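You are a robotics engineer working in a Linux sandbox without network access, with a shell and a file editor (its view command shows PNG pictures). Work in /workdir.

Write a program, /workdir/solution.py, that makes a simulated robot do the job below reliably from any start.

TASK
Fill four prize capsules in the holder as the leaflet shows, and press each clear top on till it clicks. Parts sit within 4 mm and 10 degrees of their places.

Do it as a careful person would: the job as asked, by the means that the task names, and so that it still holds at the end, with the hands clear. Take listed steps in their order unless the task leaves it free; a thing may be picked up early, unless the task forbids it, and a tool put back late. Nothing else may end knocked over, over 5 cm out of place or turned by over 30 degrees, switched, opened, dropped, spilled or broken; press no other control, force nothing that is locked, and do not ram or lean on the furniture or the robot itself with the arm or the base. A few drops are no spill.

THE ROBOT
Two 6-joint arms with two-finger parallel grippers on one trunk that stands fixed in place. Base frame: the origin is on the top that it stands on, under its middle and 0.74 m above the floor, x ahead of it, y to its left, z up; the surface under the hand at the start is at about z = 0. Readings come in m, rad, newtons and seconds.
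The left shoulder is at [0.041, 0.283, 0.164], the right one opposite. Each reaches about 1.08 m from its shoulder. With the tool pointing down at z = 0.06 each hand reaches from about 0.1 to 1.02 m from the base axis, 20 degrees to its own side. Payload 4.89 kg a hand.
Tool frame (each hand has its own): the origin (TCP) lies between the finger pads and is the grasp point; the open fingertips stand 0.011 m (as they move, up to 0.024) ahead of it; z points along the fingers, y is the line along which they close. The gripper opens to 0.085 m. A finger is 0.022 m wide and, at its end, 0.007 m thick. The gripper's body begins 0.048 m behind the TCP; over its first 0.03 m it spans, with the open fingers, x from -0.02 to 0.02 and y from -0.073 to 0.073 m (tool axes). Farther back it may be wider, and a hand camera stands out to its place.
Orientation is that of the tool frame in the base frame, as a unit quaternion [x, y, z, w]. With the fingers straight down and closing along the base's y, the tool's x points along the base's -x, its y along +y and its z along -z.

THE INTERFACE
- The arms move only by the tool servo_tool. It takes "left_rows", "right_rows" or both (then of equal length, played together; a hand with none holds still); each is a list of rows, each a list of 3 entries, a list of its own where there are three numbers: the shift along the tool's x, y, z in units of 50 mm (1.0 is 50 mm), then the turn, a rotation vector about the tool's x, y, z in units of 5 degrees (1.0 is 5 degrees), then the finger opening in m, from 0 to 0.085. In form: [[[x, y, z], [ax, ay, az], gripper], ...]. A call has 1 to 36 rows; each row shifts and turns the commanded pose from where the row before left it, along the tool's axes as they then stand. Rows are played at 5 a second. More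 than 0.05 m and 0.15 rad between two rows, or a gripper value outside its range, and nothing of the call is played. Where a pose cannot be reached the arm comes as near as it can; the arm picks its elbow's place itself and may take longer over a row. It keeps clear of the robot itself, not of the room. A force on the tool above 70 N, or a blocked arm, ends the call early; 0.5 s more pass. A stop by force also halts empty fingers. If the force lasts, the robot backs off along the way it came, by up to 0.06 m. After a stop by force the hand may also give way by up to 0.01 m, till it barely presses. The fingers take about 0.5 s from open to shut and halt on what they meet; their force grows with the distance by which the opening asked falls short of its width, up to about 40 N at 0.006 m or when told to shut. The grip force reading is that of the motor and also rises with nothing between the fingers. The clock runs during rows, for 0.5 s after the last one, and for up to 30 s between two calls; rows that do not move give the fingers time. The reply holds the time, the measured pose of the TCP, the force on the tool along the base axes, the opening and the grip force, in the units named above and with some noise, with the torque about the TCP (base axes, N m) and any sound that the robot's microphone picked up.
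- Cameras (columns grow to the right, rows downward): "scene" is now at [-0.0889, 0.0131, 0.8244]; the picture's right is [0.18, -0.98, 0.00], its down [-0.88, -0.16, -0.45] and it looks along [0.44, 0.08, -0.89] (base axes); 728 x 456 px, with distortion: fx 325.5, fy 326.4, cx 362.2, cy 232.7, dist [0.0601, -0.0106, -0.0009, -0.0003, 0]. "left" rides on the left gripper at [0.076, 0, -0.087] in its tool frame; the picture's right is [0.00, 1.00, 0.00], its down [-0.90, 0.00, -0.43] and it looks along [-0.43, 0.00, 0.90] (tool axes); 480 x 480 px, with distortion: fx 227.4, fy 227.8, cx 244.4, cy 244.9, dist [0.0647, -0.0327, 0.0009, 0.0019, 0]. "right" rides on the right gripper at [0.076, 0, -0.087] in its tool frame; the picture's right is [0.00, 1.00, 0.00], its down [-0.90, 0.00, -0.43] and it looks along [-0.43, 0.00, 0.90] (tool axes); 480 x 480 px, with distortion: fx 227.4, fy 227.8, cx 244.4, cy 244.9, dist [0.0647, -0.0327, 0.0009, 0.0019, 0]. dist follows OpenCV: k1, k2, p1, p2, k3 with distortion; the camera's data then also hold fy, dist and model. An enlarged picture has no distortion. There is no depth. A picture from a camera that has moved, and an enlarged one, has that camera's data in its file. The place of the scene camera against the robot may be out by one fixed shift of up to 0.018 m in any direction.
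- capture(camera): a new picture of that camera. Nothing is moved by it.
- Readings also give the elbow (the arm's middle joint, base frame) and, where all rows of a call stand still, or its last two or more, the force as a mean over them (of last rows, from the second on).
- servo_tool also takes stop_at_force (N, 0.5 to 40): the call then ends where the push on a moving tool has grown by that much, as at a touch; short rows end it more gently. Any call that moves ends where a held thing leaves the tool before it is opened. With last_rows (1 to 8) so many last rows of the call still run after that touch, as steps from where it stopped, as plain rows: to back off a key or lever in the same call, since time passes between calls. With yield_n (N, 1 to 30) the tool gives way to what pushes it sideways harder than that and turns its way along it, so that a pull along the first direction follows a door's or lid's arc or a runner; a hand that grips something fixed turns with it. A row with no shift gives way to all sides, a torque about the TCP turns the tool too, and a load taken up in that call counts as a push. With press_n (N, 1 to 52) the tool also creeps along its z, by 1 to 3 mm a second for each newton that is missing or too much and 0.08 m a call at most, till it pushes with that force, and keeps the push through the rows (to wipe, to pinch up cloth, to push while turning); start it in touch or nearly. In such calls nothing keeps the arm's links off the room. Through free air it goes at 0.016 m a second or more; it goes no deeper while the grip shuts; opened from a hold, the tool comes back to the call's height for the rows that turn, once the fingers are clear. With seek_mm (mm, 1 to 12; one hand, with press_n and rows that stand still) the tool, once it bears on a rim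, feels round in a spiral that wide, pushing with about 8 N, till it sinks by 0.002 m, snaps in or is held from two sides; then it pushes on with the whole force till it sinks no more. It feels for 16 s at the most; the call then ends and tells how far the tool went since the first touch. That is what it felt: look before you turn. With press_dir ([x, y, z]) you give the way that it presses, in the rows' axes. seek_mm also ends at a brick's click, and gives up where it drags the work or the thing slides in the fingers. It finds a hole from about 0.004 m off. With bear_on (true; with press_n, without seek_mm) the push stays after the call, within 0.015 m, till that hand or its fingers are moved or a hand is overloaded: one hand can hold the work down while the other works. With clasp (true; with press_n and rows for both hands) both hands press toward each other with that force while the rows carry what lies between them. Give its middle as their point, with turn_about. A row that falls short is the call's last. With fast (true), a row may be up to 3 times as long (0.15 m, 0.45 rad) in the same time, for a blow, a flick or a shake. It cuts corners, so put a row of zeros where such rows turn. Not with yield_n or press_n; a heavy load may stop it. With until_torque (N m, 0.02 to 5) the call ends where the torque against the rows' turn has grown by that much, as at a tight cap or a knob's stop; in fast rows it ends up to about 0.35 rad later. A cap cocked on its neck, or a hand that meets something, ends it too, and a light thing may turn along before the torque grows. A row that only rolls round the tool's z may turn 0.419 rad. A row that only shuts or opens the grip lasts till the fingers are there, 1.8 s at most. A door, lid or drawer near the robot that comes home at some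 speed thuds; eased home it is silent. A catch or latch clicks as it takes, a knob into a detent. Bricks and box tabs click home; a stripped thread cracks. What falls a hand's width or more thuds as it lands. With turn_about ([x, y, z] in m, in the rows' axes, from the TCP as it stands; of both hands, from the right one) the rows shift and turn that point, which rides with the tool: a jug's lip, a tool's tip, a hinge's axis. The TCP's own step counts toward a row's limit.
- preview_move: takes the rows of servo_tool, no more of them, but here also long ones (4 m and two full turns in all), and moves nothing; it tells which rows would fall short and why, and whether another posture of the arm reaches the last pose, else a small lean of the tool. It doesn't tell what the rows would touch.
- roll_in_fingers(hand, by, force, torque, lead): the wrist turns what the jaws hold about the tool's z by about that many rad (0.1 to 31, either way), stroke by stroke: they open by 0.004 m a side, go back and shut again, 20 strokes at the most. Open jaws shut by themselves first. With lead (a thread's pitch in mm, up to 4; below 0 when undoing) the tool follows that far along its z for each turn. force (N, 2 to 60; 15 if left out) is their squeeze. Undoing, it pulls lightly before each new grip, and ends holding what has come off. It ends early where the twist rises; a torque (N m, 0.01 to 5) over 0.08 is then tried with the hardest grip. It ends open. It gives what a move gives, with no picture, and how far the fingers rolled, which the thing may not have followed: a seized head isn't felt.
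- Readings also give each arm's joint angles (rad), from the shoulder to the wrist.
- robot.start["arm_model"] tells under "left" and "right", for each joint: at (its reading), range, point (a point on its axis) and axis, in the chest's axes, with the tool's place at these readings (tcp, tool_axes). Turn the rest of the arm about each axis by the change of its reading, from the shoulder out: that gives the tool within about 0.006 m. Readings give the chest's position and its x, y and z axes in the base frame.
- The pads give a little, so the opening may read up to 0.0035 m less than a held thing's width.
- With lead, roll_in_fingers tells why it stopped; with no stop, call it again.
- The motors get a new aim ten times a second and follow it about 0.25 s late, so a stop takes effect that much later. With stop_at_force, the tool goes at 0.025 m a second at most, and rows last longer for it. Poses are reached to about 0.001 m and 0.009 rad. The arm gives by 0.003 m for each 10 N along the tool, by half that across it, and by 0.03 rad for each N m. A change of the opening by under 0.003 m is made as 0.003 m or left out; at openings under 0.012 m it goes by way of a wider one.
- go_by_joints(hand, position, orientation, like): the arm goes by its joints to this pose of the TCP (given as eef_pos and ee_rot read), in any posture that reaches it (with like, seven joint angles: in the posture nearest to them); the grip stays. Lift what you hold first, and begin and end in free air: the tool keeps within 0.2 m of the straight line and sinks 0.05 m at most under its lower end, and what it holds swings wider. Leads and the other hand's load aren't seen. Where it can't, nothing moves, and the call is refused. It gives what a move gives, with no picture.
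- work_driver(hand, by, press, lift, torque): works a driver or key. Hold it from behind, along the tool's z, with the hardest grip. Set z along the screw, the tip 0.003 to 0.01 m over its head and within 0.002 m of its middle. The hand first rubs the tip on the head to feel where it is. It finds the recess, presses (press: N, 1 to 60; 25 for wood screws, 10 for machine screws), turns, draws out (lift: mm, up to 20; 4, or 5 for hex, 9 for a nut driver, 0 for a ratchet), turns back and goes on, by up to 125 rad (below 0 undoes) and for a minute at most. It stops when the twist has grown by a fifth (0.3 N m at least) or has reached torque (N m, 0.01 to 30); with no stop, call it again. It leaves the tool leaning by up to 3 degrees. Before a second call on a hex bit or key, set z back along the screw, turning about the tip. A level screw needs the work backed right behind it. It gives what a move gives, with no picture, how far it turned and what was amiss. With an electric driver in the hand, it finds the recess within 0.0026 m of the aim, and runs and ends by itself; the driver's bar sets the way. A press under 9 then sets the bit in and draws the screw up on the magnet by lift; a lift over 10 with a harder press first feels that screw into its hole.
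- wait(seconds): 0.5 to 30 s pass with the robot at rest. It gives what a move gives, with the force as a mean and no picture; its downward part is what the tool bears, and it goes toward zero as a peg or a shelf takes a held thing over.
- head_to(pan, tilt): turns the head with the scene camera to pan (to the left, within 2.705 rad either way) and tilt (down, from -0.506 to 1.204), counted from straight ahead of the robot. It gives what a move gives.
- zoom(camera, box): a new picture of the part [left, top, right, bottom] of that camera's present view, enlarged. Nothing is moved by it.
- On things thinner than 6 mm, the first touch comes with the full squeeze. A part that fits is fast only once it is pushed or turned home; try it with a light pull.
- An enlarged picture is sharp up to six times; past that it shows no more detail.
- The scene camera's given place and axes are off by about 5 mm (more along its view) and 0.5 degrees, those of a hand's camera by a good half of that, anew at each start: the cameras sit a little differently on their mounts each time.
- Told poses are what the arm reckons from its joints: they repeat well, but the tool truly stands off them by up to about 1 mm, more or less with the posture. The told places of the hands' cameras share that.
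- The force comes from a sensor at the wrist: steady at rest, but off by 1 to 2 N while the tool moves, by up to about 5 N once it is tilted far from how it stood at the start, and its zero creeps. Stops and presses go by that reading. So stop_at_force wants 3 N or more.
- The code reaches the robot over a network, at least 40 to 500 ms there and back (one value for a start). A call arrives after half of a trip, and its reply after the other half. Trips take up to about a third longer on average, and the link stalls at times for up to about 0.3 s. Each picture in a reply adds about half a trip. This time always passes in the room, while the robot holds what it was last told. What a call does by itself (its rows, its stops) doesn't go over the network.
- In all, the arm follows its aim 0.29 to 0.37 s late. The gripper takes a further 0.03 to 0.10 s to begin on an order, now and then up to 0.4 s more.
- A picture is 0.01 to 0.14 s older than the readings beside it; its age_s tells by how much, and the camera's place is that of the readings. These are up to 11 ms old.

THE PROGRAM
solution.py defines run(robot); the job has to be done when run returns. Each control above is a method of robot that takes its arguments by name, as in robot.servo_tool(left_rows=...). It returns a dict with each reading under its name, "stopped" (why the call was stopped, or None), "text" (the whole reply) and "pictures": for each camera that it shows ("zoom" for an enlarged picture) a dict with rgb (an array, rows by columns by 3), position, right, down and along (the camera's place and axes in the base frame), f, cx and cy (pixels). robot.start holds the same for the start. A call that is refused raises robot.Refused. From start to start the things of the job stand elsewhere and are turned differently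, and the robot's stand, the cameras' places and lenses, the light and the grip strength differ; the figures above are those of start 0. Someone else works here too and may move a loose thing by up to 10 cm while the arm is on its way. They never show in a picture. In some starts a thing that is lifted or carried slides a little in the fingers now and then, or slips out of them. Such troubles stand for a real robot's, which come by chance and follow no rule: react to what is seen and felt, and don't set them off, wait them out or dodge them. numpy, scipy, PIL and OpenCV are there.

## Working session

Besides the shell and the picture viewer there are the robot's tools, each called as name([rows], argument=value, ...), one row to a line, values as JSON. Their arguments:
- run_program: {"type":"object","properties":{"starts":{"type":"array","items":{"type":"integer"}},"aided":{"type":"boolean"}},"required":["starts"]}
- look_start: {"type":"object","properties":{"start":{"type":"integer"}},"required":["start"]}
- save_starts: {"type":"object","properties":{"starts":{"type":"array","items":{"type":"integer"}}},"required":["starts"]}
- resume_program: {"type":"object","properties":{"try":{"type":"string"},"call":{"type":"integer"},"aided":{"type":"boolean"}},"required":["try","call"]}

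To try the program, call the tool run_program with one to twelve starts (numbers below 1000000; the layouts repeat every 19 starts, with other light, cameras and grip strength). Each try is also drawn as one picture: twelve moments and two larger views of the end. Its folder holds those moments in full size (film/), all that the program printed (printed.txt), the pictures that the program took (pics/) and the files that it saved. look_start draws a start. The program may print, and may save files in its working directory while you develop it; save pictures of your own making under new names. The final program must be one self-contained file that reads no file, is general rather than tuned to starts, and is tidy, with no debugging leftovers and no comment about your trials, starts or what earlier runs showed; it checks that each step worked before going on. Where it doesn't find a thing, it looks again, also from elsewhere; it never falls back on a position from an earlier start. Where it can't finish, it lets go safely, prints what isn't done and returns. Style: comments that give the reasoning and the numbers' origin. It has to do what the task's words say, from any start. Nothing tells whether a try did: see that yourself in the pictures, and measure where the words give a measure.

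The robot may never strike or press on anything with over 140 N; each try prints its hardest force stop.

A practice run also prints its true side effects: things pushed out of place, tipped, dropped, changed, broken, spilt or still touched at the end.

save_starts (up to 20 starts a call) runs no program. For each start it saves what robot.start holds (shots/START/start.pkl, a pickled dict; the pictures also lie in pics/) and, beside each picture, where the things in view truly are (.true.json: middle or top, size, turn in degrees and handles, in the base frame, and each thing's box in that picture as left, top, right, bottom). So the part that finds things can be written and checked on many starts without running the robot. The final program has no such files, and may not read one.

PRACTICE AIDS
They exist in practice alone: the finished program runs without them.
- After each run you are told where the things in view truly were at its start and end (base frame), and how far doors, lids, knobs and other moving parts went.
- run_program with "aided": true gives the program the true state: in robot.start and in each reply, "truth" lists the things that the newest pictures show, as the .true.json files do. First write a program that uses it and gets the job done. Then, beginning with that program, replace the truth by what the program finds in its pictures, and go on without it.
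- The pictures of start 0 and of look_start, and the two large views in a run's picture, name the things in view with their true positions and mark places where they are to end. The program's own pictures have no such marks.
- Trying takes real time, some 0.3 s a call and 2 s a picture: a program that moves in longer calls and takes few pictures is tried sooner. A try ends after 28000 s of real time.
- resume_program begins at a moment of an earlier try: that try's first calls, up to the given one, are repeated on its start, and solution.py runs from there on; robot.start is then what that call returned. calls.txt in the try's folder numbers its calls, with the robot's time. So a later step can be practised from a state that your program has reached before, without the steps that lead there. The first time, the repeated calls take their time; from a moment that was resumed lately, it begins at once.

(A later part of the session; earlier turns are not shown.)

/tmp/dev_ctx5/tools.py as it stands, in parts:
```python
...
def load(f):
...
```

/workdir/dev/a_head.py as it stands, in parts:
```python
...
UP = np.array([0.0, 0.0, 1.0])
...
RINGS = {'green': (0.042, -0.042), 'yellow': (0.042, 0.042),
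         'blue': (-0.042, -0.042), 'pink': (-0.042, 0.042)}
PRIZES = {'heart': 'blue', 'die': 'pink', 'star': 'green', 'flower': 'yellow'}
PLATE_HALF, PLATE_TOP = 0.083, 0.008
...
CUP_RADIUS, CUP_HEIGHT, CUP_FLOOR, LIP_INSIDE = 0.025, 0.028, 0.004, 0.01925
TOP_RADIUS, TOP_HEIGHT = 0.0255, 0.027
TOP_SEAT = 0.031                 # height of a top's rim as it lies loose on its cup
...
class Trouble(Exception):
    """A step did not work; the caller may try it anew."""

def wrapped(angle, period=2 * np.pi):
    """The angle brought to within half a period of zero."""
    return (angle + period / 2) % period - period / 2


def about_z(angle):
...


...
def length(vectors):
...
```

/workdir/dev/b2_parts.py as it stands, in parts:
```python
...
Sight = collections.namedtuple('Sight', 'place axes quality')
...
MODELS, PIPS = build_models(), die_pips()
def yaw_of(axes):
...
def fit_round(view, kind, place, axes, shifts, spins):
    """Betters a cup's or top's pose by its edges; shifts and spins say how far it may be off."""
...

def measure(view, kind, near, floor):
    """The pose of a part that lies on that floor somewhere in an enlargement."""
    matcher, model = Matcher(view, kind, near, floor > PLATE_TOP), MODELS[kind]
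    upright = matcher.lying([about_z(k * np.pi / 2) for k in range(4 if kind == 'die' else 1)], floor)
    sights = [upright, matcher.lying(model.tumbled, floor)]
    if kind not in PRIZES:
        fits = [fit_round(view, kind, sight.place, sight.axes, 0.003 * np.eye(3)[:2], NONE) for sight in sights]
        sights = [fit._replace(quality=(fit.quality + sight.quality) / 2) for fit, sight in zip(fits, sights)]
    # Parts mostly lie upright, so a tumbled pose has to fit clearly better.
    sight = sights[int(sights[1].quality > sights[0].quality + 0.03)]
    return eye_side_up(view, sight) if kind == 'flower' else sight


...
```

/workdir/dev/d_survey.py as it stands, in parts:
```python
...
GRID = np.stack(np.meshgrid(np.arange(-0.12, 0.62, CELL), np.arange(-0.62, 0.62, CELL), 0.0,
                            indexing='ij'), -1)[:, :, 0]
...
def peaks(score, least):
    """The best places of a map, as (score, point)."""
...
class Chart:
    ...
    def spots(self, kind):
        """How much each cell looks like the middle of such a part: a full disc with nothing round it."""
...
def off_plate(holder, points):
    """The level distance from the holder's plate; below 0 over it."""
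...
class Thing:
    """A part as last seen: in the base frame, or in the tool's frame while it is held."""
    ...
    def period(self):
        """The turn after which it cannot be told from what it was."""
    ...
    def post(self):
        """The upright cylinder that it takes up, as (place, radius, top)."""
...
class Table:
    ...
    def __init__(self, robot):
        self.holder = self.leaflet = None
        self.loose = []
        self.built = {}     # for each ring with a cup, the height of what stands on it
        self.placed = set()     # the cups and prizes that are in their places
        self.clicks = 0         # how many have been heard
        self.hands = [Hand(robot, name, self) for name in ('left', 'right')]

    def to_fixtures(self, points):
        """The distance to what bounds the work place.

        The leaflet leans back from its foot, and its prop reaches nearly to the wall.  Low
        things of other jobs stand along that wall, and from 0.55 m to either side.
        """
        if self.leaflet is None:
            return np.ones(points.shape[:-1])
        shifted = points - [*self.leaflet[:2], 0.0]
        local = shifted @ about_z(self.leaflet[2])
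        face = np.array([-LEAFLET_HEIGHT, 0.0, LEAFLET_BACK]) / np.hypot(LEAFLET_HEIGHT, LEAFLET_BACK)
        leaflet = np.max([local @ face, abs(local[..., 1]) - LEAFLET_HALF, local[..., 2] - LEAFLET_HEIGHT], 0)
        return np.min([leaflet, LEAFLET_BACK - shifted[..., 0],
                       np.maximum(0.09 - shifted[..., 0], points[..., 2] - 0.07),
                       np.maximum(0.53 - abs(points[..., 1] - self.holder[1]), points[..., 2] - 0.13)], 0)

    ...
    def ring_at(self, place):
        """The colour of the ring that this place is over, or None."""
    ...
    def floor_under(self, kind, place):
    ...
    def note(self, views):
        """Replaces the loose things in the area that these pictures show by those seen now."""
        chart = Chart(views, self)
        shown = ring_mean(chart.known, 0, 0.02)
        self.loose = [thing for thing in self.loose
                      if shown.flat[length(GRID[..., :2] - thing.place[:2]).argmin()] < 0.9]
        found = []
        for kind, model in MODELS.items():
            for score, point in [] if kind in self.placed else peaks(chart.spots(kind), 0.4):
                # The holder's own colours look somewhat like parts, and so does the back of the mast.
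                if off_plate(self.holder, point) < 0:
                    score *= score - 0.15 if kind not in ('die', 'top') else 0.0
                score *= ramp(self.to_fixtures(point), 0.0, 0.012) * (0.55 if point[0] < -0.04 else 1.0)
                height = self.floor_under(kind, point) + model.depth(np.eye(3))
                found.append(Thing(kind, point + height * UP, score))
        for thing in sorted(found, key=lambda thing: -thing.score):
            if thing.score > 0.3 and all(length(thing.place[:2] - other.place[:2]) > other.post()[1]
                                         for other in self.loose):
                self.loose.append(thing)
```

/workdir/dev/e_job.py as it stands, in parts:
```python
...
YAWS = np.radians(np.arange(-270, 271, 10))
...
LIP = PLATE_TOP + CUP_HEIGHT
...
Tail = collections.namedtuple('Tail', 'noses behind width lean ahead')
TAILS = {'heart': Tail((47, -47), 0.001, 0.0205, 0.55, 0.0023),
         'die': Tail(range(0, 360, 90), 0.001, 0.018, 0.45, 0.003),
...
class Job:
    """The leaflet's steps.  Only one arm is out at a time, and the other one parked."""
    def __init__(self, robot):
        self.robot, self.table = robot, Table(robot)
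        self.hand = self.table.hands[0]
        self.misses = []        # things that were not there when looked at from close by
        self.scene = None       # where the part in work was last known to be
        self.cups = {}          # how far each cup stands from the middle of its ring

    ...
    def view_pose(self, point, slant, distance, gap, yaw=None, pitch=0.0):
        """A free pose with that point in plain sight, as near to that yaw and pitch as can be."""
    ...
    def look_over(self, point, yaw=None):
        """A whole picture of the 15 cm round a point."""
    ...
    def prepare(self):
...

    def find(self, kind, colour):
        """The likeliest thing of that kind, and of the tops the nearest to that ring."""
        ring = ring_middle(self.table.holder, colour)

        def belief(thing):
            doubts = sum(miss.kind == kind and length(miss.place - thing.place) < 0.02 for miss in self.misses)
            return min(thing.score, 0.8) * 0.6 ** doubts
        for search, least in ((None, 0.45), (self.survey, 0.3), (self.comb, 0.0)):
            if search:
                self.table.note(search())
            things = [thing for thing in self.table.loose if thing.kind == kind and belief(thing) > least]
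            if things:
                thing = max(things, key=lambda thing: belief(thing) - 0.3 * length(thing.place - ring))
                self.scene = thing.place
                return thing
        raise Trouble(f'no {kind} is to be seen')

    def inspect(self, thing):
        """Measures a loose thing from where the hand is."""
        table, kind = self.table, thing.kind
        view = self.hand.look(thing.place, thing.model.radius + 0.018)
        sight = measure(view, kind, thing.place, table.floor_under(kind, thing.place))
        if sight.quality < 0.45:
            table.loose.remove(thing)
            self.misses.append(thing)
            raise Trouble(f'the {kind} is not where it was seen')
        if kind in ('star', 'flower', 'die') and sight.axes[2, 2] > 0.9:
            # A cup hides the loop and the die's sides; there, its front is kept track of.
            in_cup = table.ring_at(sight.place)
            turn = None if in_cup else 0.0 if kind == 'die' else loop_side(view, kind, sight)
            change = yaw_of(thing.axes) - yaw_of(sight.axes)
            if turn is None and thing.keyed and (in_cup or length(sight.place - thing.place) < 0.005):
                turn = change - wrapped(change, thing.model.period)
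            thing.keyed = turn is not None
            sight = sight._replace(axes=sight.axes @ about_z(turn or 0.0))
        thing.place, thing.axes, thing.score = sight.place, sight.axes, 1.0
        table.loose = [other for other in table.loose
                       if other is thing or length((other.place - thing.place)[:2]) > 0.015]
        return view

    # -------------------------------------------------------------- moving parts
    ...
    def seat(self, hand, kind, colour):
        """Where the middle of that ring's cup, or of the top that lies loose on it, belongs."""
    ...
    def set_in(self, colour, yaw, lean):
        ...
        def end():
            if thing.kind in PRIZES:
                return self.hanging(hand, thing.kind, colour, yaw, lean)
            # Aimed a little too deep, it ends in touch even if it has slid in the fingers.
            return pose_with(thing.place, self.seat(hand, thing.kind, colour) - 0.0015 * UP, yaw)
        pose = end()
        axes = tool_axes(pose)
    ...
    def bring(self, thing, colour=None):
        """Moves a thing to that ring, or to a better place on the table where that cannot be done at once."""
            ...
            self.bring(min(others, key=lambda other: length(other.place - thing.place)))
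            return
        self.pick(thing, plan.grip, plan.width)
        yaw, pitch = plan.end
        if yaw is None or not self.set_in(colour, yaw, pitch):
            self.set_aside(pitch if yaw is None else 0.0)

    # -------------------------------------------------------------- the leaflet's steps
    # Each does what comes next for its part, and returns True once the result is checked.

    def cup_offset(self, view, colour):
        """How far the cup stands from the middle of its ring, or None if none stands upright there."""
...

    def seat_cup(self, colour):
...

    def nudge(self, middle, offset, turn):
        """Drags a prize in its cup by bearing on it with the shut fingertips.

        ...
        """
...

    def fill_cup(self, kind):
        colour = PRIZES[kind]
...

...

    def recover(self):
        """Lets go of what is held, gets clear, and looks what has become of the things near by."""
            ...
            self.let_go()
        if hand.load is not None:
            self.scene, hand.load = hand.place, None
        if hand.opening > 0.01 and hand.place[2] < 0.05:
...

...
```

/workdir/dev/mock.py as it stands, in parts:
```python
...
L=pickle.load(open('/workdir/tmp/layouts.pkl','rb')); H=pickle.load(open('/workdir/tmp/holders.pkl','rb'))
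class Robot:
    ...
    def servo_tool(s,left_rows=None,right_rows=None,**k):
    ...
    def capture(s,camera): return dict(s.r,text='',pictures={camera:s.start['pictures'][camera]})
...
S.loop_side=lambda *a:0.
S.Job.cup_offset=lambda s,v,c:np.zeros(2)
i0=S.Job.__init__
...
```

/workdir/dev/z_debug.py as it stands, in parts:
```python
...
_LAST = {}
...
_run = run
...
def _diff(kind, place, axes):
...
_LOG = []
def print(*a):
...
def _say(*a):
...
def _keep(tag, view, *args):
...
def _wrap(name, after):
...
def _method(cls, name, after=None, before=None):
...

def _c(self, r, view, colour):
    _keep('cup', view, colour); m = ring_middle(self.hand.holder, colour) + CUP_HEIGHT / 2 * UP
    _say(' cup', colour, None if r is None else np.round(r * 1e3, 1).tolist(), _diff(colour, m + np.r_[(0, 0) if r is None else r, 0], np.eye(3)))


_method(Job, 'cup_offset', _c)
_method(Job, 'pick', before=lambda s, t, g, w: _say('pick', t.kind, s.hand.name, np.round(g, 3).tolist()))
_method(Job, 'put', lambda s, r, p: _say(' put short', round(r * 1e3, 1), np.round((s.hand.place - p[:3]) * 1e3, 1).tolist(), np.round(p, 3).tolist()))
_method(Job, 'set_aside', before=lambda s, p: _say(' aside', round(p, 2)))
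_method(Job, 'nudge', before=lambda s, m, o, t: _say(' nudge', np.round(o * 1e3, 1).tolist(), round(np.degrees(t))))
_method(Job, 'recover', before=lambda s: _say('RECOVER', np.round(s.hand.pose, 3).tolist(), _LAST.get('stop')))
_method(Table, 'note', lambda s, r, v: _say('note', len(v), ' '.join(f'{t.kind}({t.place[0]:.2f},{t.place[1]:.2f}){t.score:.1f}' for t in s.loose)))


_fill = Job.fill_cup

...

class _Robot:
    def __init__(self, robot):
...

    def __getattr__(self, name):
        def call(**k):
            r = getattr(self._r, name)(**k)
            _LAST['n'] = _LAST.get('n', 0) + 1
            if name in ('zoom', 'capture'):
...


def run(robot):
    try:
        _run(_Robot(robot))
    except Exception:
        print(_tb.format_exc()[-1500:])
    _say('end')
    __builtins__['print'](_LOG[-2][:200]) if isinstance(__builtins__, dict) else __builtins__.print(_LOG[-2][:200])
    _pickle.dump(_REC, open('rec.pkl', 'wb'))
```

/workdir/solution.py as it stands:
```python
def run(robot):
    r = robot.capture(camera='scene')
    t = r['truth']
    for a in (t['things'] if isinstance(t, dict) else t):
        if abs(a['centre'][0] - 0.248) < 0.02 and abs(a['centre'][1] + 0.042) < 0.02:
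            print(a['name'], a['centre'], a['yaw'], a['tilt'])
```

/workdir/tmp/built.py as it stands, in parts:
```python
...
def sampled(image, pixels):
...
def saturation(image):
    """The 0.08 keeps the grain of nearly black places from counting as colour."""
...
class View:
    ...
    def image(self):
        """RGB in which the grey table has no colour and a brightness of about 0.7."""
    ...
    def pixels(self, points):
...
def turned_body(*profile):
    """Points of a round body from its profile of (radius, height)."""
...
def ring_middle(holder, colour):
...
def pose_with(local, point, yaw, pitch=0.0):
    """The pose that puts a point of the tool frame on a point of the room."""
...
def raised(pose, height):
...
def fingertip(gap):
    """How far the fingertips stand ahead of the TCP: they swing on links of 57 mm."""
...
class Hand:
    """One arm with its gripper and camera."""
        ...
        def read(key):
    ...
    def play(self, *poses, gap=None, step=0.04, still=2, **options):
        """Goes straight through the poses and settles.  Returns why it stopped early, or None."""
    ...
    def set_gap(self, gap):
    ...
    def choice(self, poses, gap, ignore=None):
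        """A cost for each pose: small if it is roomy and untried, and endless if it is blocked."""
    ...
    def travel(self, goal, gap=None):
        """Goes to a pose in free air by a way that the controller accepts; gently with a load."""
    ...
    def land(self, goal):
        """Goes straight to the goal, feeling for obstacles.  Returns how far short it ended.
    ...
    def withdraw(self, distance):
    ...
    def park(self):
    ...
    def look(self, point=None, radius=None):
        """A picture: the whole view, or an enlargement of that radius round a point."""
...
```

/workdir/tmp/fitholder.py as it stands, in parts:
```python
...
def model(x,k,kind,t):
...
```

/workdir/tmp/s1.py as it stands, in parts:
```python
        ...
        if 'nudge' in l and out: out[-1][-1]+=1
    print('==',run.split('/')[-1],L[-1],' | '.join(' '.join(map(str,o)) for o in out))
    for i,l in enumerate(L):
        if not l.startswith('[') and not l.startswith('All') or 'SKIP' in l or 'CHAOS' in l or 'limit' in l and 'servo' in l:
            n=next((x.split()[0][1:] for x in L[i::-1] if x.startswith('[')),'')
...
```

```bash
cd /workdir && python3 - <<'EOF'
p='dev/e_job.py'; s=open(p).read()
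def rep(a,b,cnt=1):
    global s
    assert s.count(a)==cnt,(a,s.count(a)); s=s.replace(a,b)
rep("Tail((47, -47), 0.001, 0.0205, 0.55, 0.0023)","Tail((47, -47), 0.0, 0.021, 0.55, 0.0023)")
rep('''        self.scene = None       # where the part in work was last known to be
''','''        self.scene = np.array([0.3, 0.0, 0.0])      # where the part in work was last known to be
''')
rep('''    def find(self, kind, colour):''','''    def look_into(self, colour, radius=0.036):
        """An enlargement of what stands on a ring.  From straight above, the lamps would glare on it."""
        middle = ring_middle(self.hand.holder, colour) + 0.012 * UP
        self.hand.travel(self.view_pose(middle, 0.25, 0.15, self.hand.gap))
        return self.hand.look(middle, radius)

    def rummage(self, kind):
        """Looks for a part on the holder from close by; among its colours the survey can't tell one."""
        table, hand = self.table, self.hand
        for colour in sorted(RINGS, key=lambda colour: length(ring_middle(hand.holder, colour) - self.scene)):
            if ('top', colour) in table.placed:
                continue
            view = self.look_into(colour, 0.06)
            sight = measure(view, kind, ring_middle(hand.holder, colour), PLATE_TOP)
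            if kind == 'top' and veiled(view, self.seat(hand, colour, colour)):
                sight = Sight(self.seat(hand, kind, colour), np.eye(3), 1.0)
            if sight.quality > 0.55:
                table.loose = [thing for thing in table.loose if length((thing.place - sight.place)[:2]) > 0.015]
                table.loose.append(Thing(kind, sight.place, 1.0))
                return

    def find(self, kind, colour):''')
rep('''        for search, least in ((None, 0.45), (self.survey, 0.3), (self.comb, 0.0)):
            if search:
                self.table.note(search())
''','''        for search, least in ((None, 0.45), (self.survey, 0.3), (self.comb, 0.0)):
            if search:
                self.table.note(search())
                self.rummage(kind)
''')
rep("        raise Trouble(f'no {kind} is to be seen')","        raise Stuck(f'no {kind} is to be seen')")
rep('''    def inspect(self, thing):
        """Measures a loose thing from where the hand is."""
        table, kind = self.table, thing.kind
        view = self.hand.look(thing.place, thing.model.radius + 0.018)
''','''    def inspect(self, thing, view=None):
        """Measures a loose thing in that view, or from where the hand is."""
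        table, kind = self.table, thing.kind
        view = view or self.hand.look(thing.place, thing.model.radius + 0.018)
''')
rep('''                       if other is thing or length((other.place - thing.place)[:2]) > 0.015]
        return view
''','''                       if other is thing or length((other.place - thing.place)[:2]) > 0.015]
''')
rep('''            # Aimed a little too deep, it ends in touch even if it has slid in the fingers.
            return pose_with(thing.place, self.seat(hand, thing.kind, colour) - 0.0015 * UP, yaw)
''','''            # A cup is set down in touch.  A top is let go just short, so as not to rock cup and prize.
            short = 0.001 if thing.kind == 'top' else -0.001
            return pose_with(thing.place, self.seat(hand, thing.kind, colour) + short * UP, yaw)
''')
a=s.index("    # Each does what comes next for its part"); b=s.index("    def nudge(")
s=s[:a]+'''    # Each does what comes next for its part, and enters it as placed once the result is checked.

    def cup_stands(self, view, colour):
        """Whether the cup stands upright in its ring.  Notes how far from the middle."""
        middle = ring_middle(self.hand.holder, colour) + CUP_HEIGHT / 2 * UP
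        sight = fit_round(view, colour, middle, np.eye(3), 0.003 * np.eye(3)[:2], 0.03 * np.eye(3)[:2])
        offset = (sight.place - middle)[:2]
        stands = sight.quality > 0.45 and sight.axes[2, 2] > np.cos(0.1) and length(offset) < 0.0025
        if stands:
            self.cups[colour] = offset
        return stands

    def seat_cup(self, colour):
        cup = self.find(colour, colour)
        if self.table.ring_at(cup.place) == colour and self.cup_stands(self.look_into(colour), colour):
            self.table.enter((colour, colour), cup)
            self.table.built[colour] = LIP
        else:
            self.bring(cup, colour)

'''+s[b:]
a=s.index("    def fill_cup("); b=s.index("    def recover(")
s=s[:a]+'''    def error(self, prize, colour):
        """How far a prize lies from the middle of that ring, and the turn that would set it right."""
        holder = self.hand.holder
        return (prize.place - ring_middle(holder, colour))[:2], wrapped(holder[2] - yaw_of(prize.axes), prize.period())

    def fill_cup(self, kind):
        colour = PRIZES[kind]
        prize = self.find(kind, colour)
        if self.table.ring_at(prize.place) != colour:
            self.bring(prize, colour)
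            return
        for strokes in range(10):
            view = self.look_into(colour)
            self.inspect(prize, view)
            self.cup_stands(view, colour)
            if self.table.ring_at(prize.place) != colour:
                return
            if prize.axes[2, 2] < 0.9:
                raise Trouble(f'the {kind} lies tumbled in its cup')
            # Allowed are 4 mm and 10 degrees; the rest is kept for errors of measurement and for the top's jolt.
            offset, turn = self.error(prize, colour)
            if max(length(offset) / 0.0015, abs(turn) / np.radians(3)) < (1.0 if strokes < 4 else 1.6):
                self.table.enter((kind, colour), prize)
                return
            turn = np.clip(turn, -1.2, 1.2)
            self.nudge(np.r_[prize.place[:2] - offset, prize.post()[2]], offset, turn)
            prize.axes = about_z(turn) @ prize.axes
        raise Trouble(f'the {kind} will not stay in the middle of its cup')

    def press_top(self, colour):
        """Presses a top with the shut fingertips, harder and harder.  Returns whether it has clicked."""
        hand, clicks = self.hand, self.table.clicks
        apex = self.seat(hand, 'top', colour) + TOP_HEIGHT / 2 * UP
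        poses = np.array([np.r_[apex + (0.012 + fingertip(0)) * UP, yaw, 0.0] for yaw in YAWS])
        above = poses[(hand.choice(poses, 0.0) + abs(YAWS - hand.pose[3])).argmin()]
        hand.travel(above, gap=0.0)
        hand.land(raised(above, -0.013))
        # A top that has caught on the cup's lip stands some 4 mm too high.
        if hand.place[2] - fingertip(0) < apex[2] + 0.002:
            for force in (15, 30, 42, 52):
                if self.table.clicks == clicks:
                    hand.play(still=7, press_n=force)
        hand.play(raised(above, 0.02), step=0.01)
        return self.table.clicks > clicks

    def close_capsule(self, kind):
        colour, table = PRIZES[kind], self.table
        top = self.find('top', colour)
        if table.ring_at(top.place) != colour:
            self.bring(top, colour)
            return
        # This is the last chance to see to the prize.
        view, prize = self.look_into(colour), table.placed[kind, colour]
        if not veiled(view, self.seat(self.hand, colour, colour)):
            table.loose.remove(top)
            raise Trouble(f'the top has not stayed on the {colour} cup')
        sight = measure(view, kind, prize.place, table.floor_under(kind, prize.place))
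        if sight.quality > 0.55 and length((sight.place - self.seat(self.hand, colour, colour))[:2]) > 0.003:
            self.bring(top)
            table.loose.append(table.placed.pop((kind, colour)))
        elif self.press_top(colour):
            table.enter(('top', colour), top)
            table.built[colour] = TOP_SEAT + TOP_HEIGHT
        else:
            self.bring(top, colour)

'''+s[b:]
a=s.index("        if hand.load is not None:\n            self.scene, hand.load")
s=s[:a]+'''        lost, hand.load = hand.load, None
        if lost:
            self.scene = hand.place
        if hand.opening > 0.01 and hand.place[2] < 0.05:
            hand.set_gap(min(0.085, hand.gap + 0.012))
        if hand.place[2] < 0.07:
            hand.withdraw(0.04)
        with contextlib.suppress(Trouble):
            self.table.note([self.look_over(self.scene)])
            if lost and off_plate(self.table.holder, self.scene) < 0.04:
                self.rummage(lost.kind)

    def undone(self):
        """What is left of the leaflet's steps, as (method, part, words)."""
        steps = [((colour, colour), self.seat_cup, colour, f'the {colour} cup on its ring') for colour in RINGS]
        steps += [((kind, colour), self.fill_cup, kind, f'the {kind} in the {colour} cup')
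                  for kind, colour in PRIZES.items()]
        steps += [(('top', colour), self.close_capsule, kind, f'a top clicked on the {colour} cup')
                  for kind, colour in reversed(PRIZES.items())]
        return [step for entry, *step in steps if entry not in self.table.placed]

    def work(self):
        """Keeps at the first step that is not done, recovering from what goes wrong on the way."""
        attempts = collections.Counter()
        while self.undone():
            step, part, words = self.undone()[0]
            attempts[words] += 1
            if attempts[words] > 20:
                raise Stuck(f'20 attempts have not got {words}')
            try:
                step(part)
            except (Trouble, self.robot.Refused) as trouble:
                print(f'Trying again: {trouble}.')
                self.recover()


def run(robot):
    job = Job(robot)
    try:
        job.prepare()
        job.work()
        print('All four capsules are filled and closed.')
    except (Stuck, Trouble, robot.Refused) as trouble:
        print(f'Stopped: {trouble}.  Not done: {"; ".join(words for _, _, words in job.undone())}.')
    with contextlib.suppress(Trouble, robot.Refused):
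        job.hand.park()
'''
open(p,'w').write(s)

p='dev/a_head.py'; s=open(p).read()
rep('''def wrapped(''','''class Stuck(Exception):
    """Nothing is left to try."""


def wrapped(''')
open(p,'w').write(s)

p='dev/d_survey.py'; s=open(p).read()
rep('''        self.placed = set()     # the cups and prizes that are in their places
''','''        self.placed = {}    # the parts that are in their places, by (kind, colour of the ring)
''')
rep('''    def to_fixtures(''','''    def enter(self, entry, thing):
        self.loose.remove(thing)
        self.placed[entry] = thing

    def to_fixtures(''')
rep('''                      if shown.flat[length(GRID[..., :2] - thing.place[:2]).argmin()] < 0.9]''','''                      if shown.flat[length(GRID[..., :2] - thing.place[:2]).argmin()] < 0.9
                      or (thing.score == 1 and off_plate(self.holder, thing.place) < 0)]''')
rep('''        for kind, model in MODELS.items():
            for score, point in [] if kind in self.placed else peaks(chart.spots(kind), 0.4):''','''        for kind, model in MODELS.items():
            if kind != 'top' and (kind, PRIZES.get(kind, kind)) in self.placed:
                continue
            for score, point in peaks(chart.spots(kind), 0.4):''')
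rep('''        """Replaces the loose things in the area that these pictures show by those seen now."""''','''        """Replaces the loose things in the area that these pictures show by those seen now.

        What has been seen on the holder from close by is kept, as it may not show from afar.
        """''')
open(p,'w').write(s)

p='dev/b2_parts.py'; s=open(p).read()
rep('''def measure(view''','''def veiled(view, cup):
    """Whether a top lies on the cup at that place: its sheen greys the deep colour inside the lip."""
    points = cup + turned_body((0.016, CUP_HEIGHT / 2), (0.018, CUP_HEIGHT / 2))
    return np.median(saturation(sampled(view.image(), view.pixels(points)[None]))) < 0.5


def measure(view''')
open(p,'w').write(s)

p='dev/z_debug.py'; s=open(p).read()
a=s.index("def _c(self"); b=s.index("_method(Job, 'pick'")
s=s[:a]+'''def _c(self, r, view, colour):
    _keep('cup', view, colour); m = ring_middle(self.hand.holder, colour) + CUP_HEIGHT / 2 * UP
    _say(' cup', colour, r, _diff(colour, m + np.r_[self.cups.get(colour, (0, 0)), 0], np.eye(3)))


def _v(r, view, cup):
    points = cup + turned_body((0.016, CUP_HEIGHT / 2), (0.018, CUP_HEIGHT / 2))
    _say(' veil', r, np.percentile(saturation(sampled(view.image(), view.pixels(points)[None])), [10, 50, 90]).round(2))


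_wrap('veiled', _v)
_method(Job, 'cup_stands', _c)
'''+s[b:]
a=s.index("_fill = Job.fill_cup"); b=s.index("class _Robot")
s=s[:a]+'''CHAOS = {}
_JOB = []
_method(Job, '__init__', lambda s, r, robot: _JOB.append(s))
_method(Job, 'rummage', before=lambda s, k: _say('rummage', k))
_RNG = []


def _chaos(robot, k):
    """Lets the load fall somewhere on its way, to practise the recovery."""
    hand = _JOB[0].hand
    key = hand.name + '_rows'
    if hand.load is None or len(k) > 1 or key not in k or not _LAST.get('travel'):
        return None
    rng, kind = _RNG[0], hand.load.kind
    group = 'cup' if kind in RINGS else 'top' if kind == 'top' else 'prize'
    if rng.random() > CHAOS.get(group, 0) or _LAST.get(('slips', group), 0) >= CHAOS.get('most', 3):
        return None
    rows = k[key]
    if len(rows) < 5:
        return None
    _LAST['slips', group] = _LAST.get(('slips', group), 0) + 1
    n = max(0, len(rows) - 4 - int(rng.random() ** 1.5 * CHAOS.get('rows', 7)))
    rows = rows[:n] + [[a, b, hand.gap + 0.006] for a, b, g in rows[n:n + 2]]
    robot.servo_tool(**{key: rows})
    r = robot.servo_tool(**{key: [[[0, 0, 0], [0, 0, 0], hand.opening]] * 3})
    _LAST['n'] += 1
    r['stopped'] = 'chaos'
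    _say('CHAOS', kind, np.round(np.array(r[hand.name + '_eef_pos'][:2]) - hand.holder[:2], 3))
    return r


_travel = Hand.travel


def _travel_on(self, *a, **k):
    _LAST['travel'] = True
    try:
        return _travel(self, *a, **k)
    finally:
        _LAST['travel'] = False


Hand.travel = _travel_on


def _verdict(robot):
    t = robot.capture(camera='scene').get('truth')
    if t is None or _JOB[0].table.holder is None:
        return
    things = t['things'] if isinstance(t, dict) else t
    h = _JOB[0].table.holder
    h = np.array([0.24 + 0.05 * round((h[0] - 0.24) / 0.05), 0.05 * round(h[1] / 0.05), 0])
    out, bad = [], []
    for kind, colour in PRIZES.items():
        m = ring_middle(h, colour)
        for name, z in ((kind.replace('die', 'dice'), 0.02), ('cup', 0.022), ('top', 0.044)):
            c = [a for a in things if name in a['name'] and length(np.array(a['centre'][:2]) - m[:2]) < 0.02]
            if not c:
                out.append(f'{colour}:{name}?')
                continue
            a = c[0]
            d = length(np.array(a['centre']) - [m[0] + 0.0011 * (name in ('star', 'flower')), m[1], z]) * 1e3
            y = 0 if name in ('cup', 'top') else wrapped(a['yaw'] + 90, 360)
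            if name not in ('cup', 'top'):
                out.append(f'{name[0]} {d:.1f} {y:.0f}')
            if d > 3.2 or abs(y) > 7 or a['tilt'] > 5:
                bad.append(f'BAD {colour} {name} {d:.1f} yaw {y:.0f} tilt {a["tilt"]}')
    print('[0 0s] VERDICT', ', '.join(out + bad))


'''+s[b:]
rep("            r = getattr(self._r, name)(**k)\n","            r = (name == 'servo_tool' and _chaos(self._r, k)) or getattr(self._r, name)(**k)\n")
rep('''    try:
        _run(_Robot(robot))''','''    _RNG.append(np.random.default_rng(int(robot.start['pictures']['left']['rgb'].sum())))
    try:
        _run(_Robot(robot))''')
rep("    _say('end')\n","    _say('end')\n    _verdict(robot)\n")
rep("    __builtins__['print'](_LOG[-2][:200]) if isinstance(__builtins__, dict) else __builtins__.print(_LOG[-2][:200])\n","")
open(p,'w').write(s)

p='dev/mock.py'; s=open(p).read()
rep("S.Job.cup_offset=lambda s,v,c:np.zeros(2)","S.Job.cup_stands=lambda s,v,c:s.cups.update({c:np.zeros(2)}) or True\nS.veiled=lambda *a:True")
open(p,'w').write(s)
p='tmp/s1.py'; s=open(p).read()
rep("L[-1],' | '","next(l for l in L[::-1] if l.endswith('] end')),' | '")
rep("or 'SKIP' in l","or 'VERDICT' in l")
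open(p,'w').write(s)
EOF
python3 dev/mock.py 1 12 | cut -c1-250; dev/build.sh; python3 tmp/t8.py runs/028_start4; cat >> solution.py <<'EOF'
CHAOS.update(cup=0.35, top=0.5, prize=0.0, most=3)
EOF
```

```text
All four capsules are filled and closed.
1 222 507 13 green:l yellow:r blue:l pink:l heart:r [47 + miss0] die:l [90 - miss0] star:r [36 - miss-0] flower:r [-108 - miss0] top:r top:r-0.20 top:r top:r top:r
All four capsules are filled and closed.
12 223 518 13 green:l yellow:l blue:l pink:l heart:r-0.20 heart:r [47 + miss0] die:l [-90 + miss0] star:r [180 - miss-0] flower:l [-36 - miss0] top:l top:r top:r top:r
_start4 [ 0.421 -0.012] at 0.95 known 1.0 [(0.95, 2, [0.42, -0.01])]
```

```bash
cd /workdir; ls; ls dev tmp | head -100; wc -l dev/*.py solution.py; cat dev/build.sh; tail -5 solution.py
```

```text
dev
pics
runs
shots
solution.py
start0
tmp
dev:
a_head.py
b1_view.py
b2_parts.py
base0.py
build.sh
c_move.py
d_survey.py
e_job.py
mock.py
off.py
rec.py
tools.py
x_base.py
x_drop.py
x_drop2.py
x_exp1.py
x_exp2.py
x_heart.py
z_debug.py

tmp:
a.png
b.png
built.py
c.png
cal0.npy
count
d2.py
fitholder.py
fitprobe.py
grip.py
holders.pkl
holders.py
layouts.pkl
leaf.png
leaf.py
m1.txt
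m2.txt
mast.py
ov19.png
ov23.png
ov24.png
ov26.png
ov30.png
ov36.png
r1.py
s1.py
sheet.py
sheet0.png
sheet1.png
sheet2.png
sheet3.png
t1.py
t10.py
t11.py
t12.py
t13.py
t2.py
t3.py
t4.py
t5.py
t6.py
t7.py
t8.py
t9.py
tail.py
tr.py
    63 dev/a_head.py
   163 dev/b1_view.py
   276 dev/b2_parts.py
    63 dev/base0.py
   321 dev/c_move.py
   233 dev/d_survey.py
   618 dev/e_job.py
    73 dev/mock.py
    15 dev/off.py
    24 dev/rec.py
     9 dev/tools.py
    87 dev/x_base.py
    61 dev/x_drop.py
    97 dev/x_drop2.py
   134 dev/x_exp1.py
    43 dev/x_exp2.py
    48 dev/x_heart.py
   208 dev/z_debug.py
  1883 solution.py
  4419 total
#!/bin/bash
cd /workdir/dev
cat a_head.py b1_view.py b2_parts.py c_move.py d_survey.py e_job.py > ../solution.py
[ "$1" = final ] || cat z_debug.py >> ../solution.py
python3 -c "import ast;ast.parse(open('/workdir/solution.py').read())"
        print(_tb.format_exc()[-1500:])
    _say('end')
    _verdict(robot)
    _pickle.dump(_REC, open('rec.pkl', 'wb'))
CHAOS.update(cup=0.35, top=0.5, prize=0.0, most=3)
```

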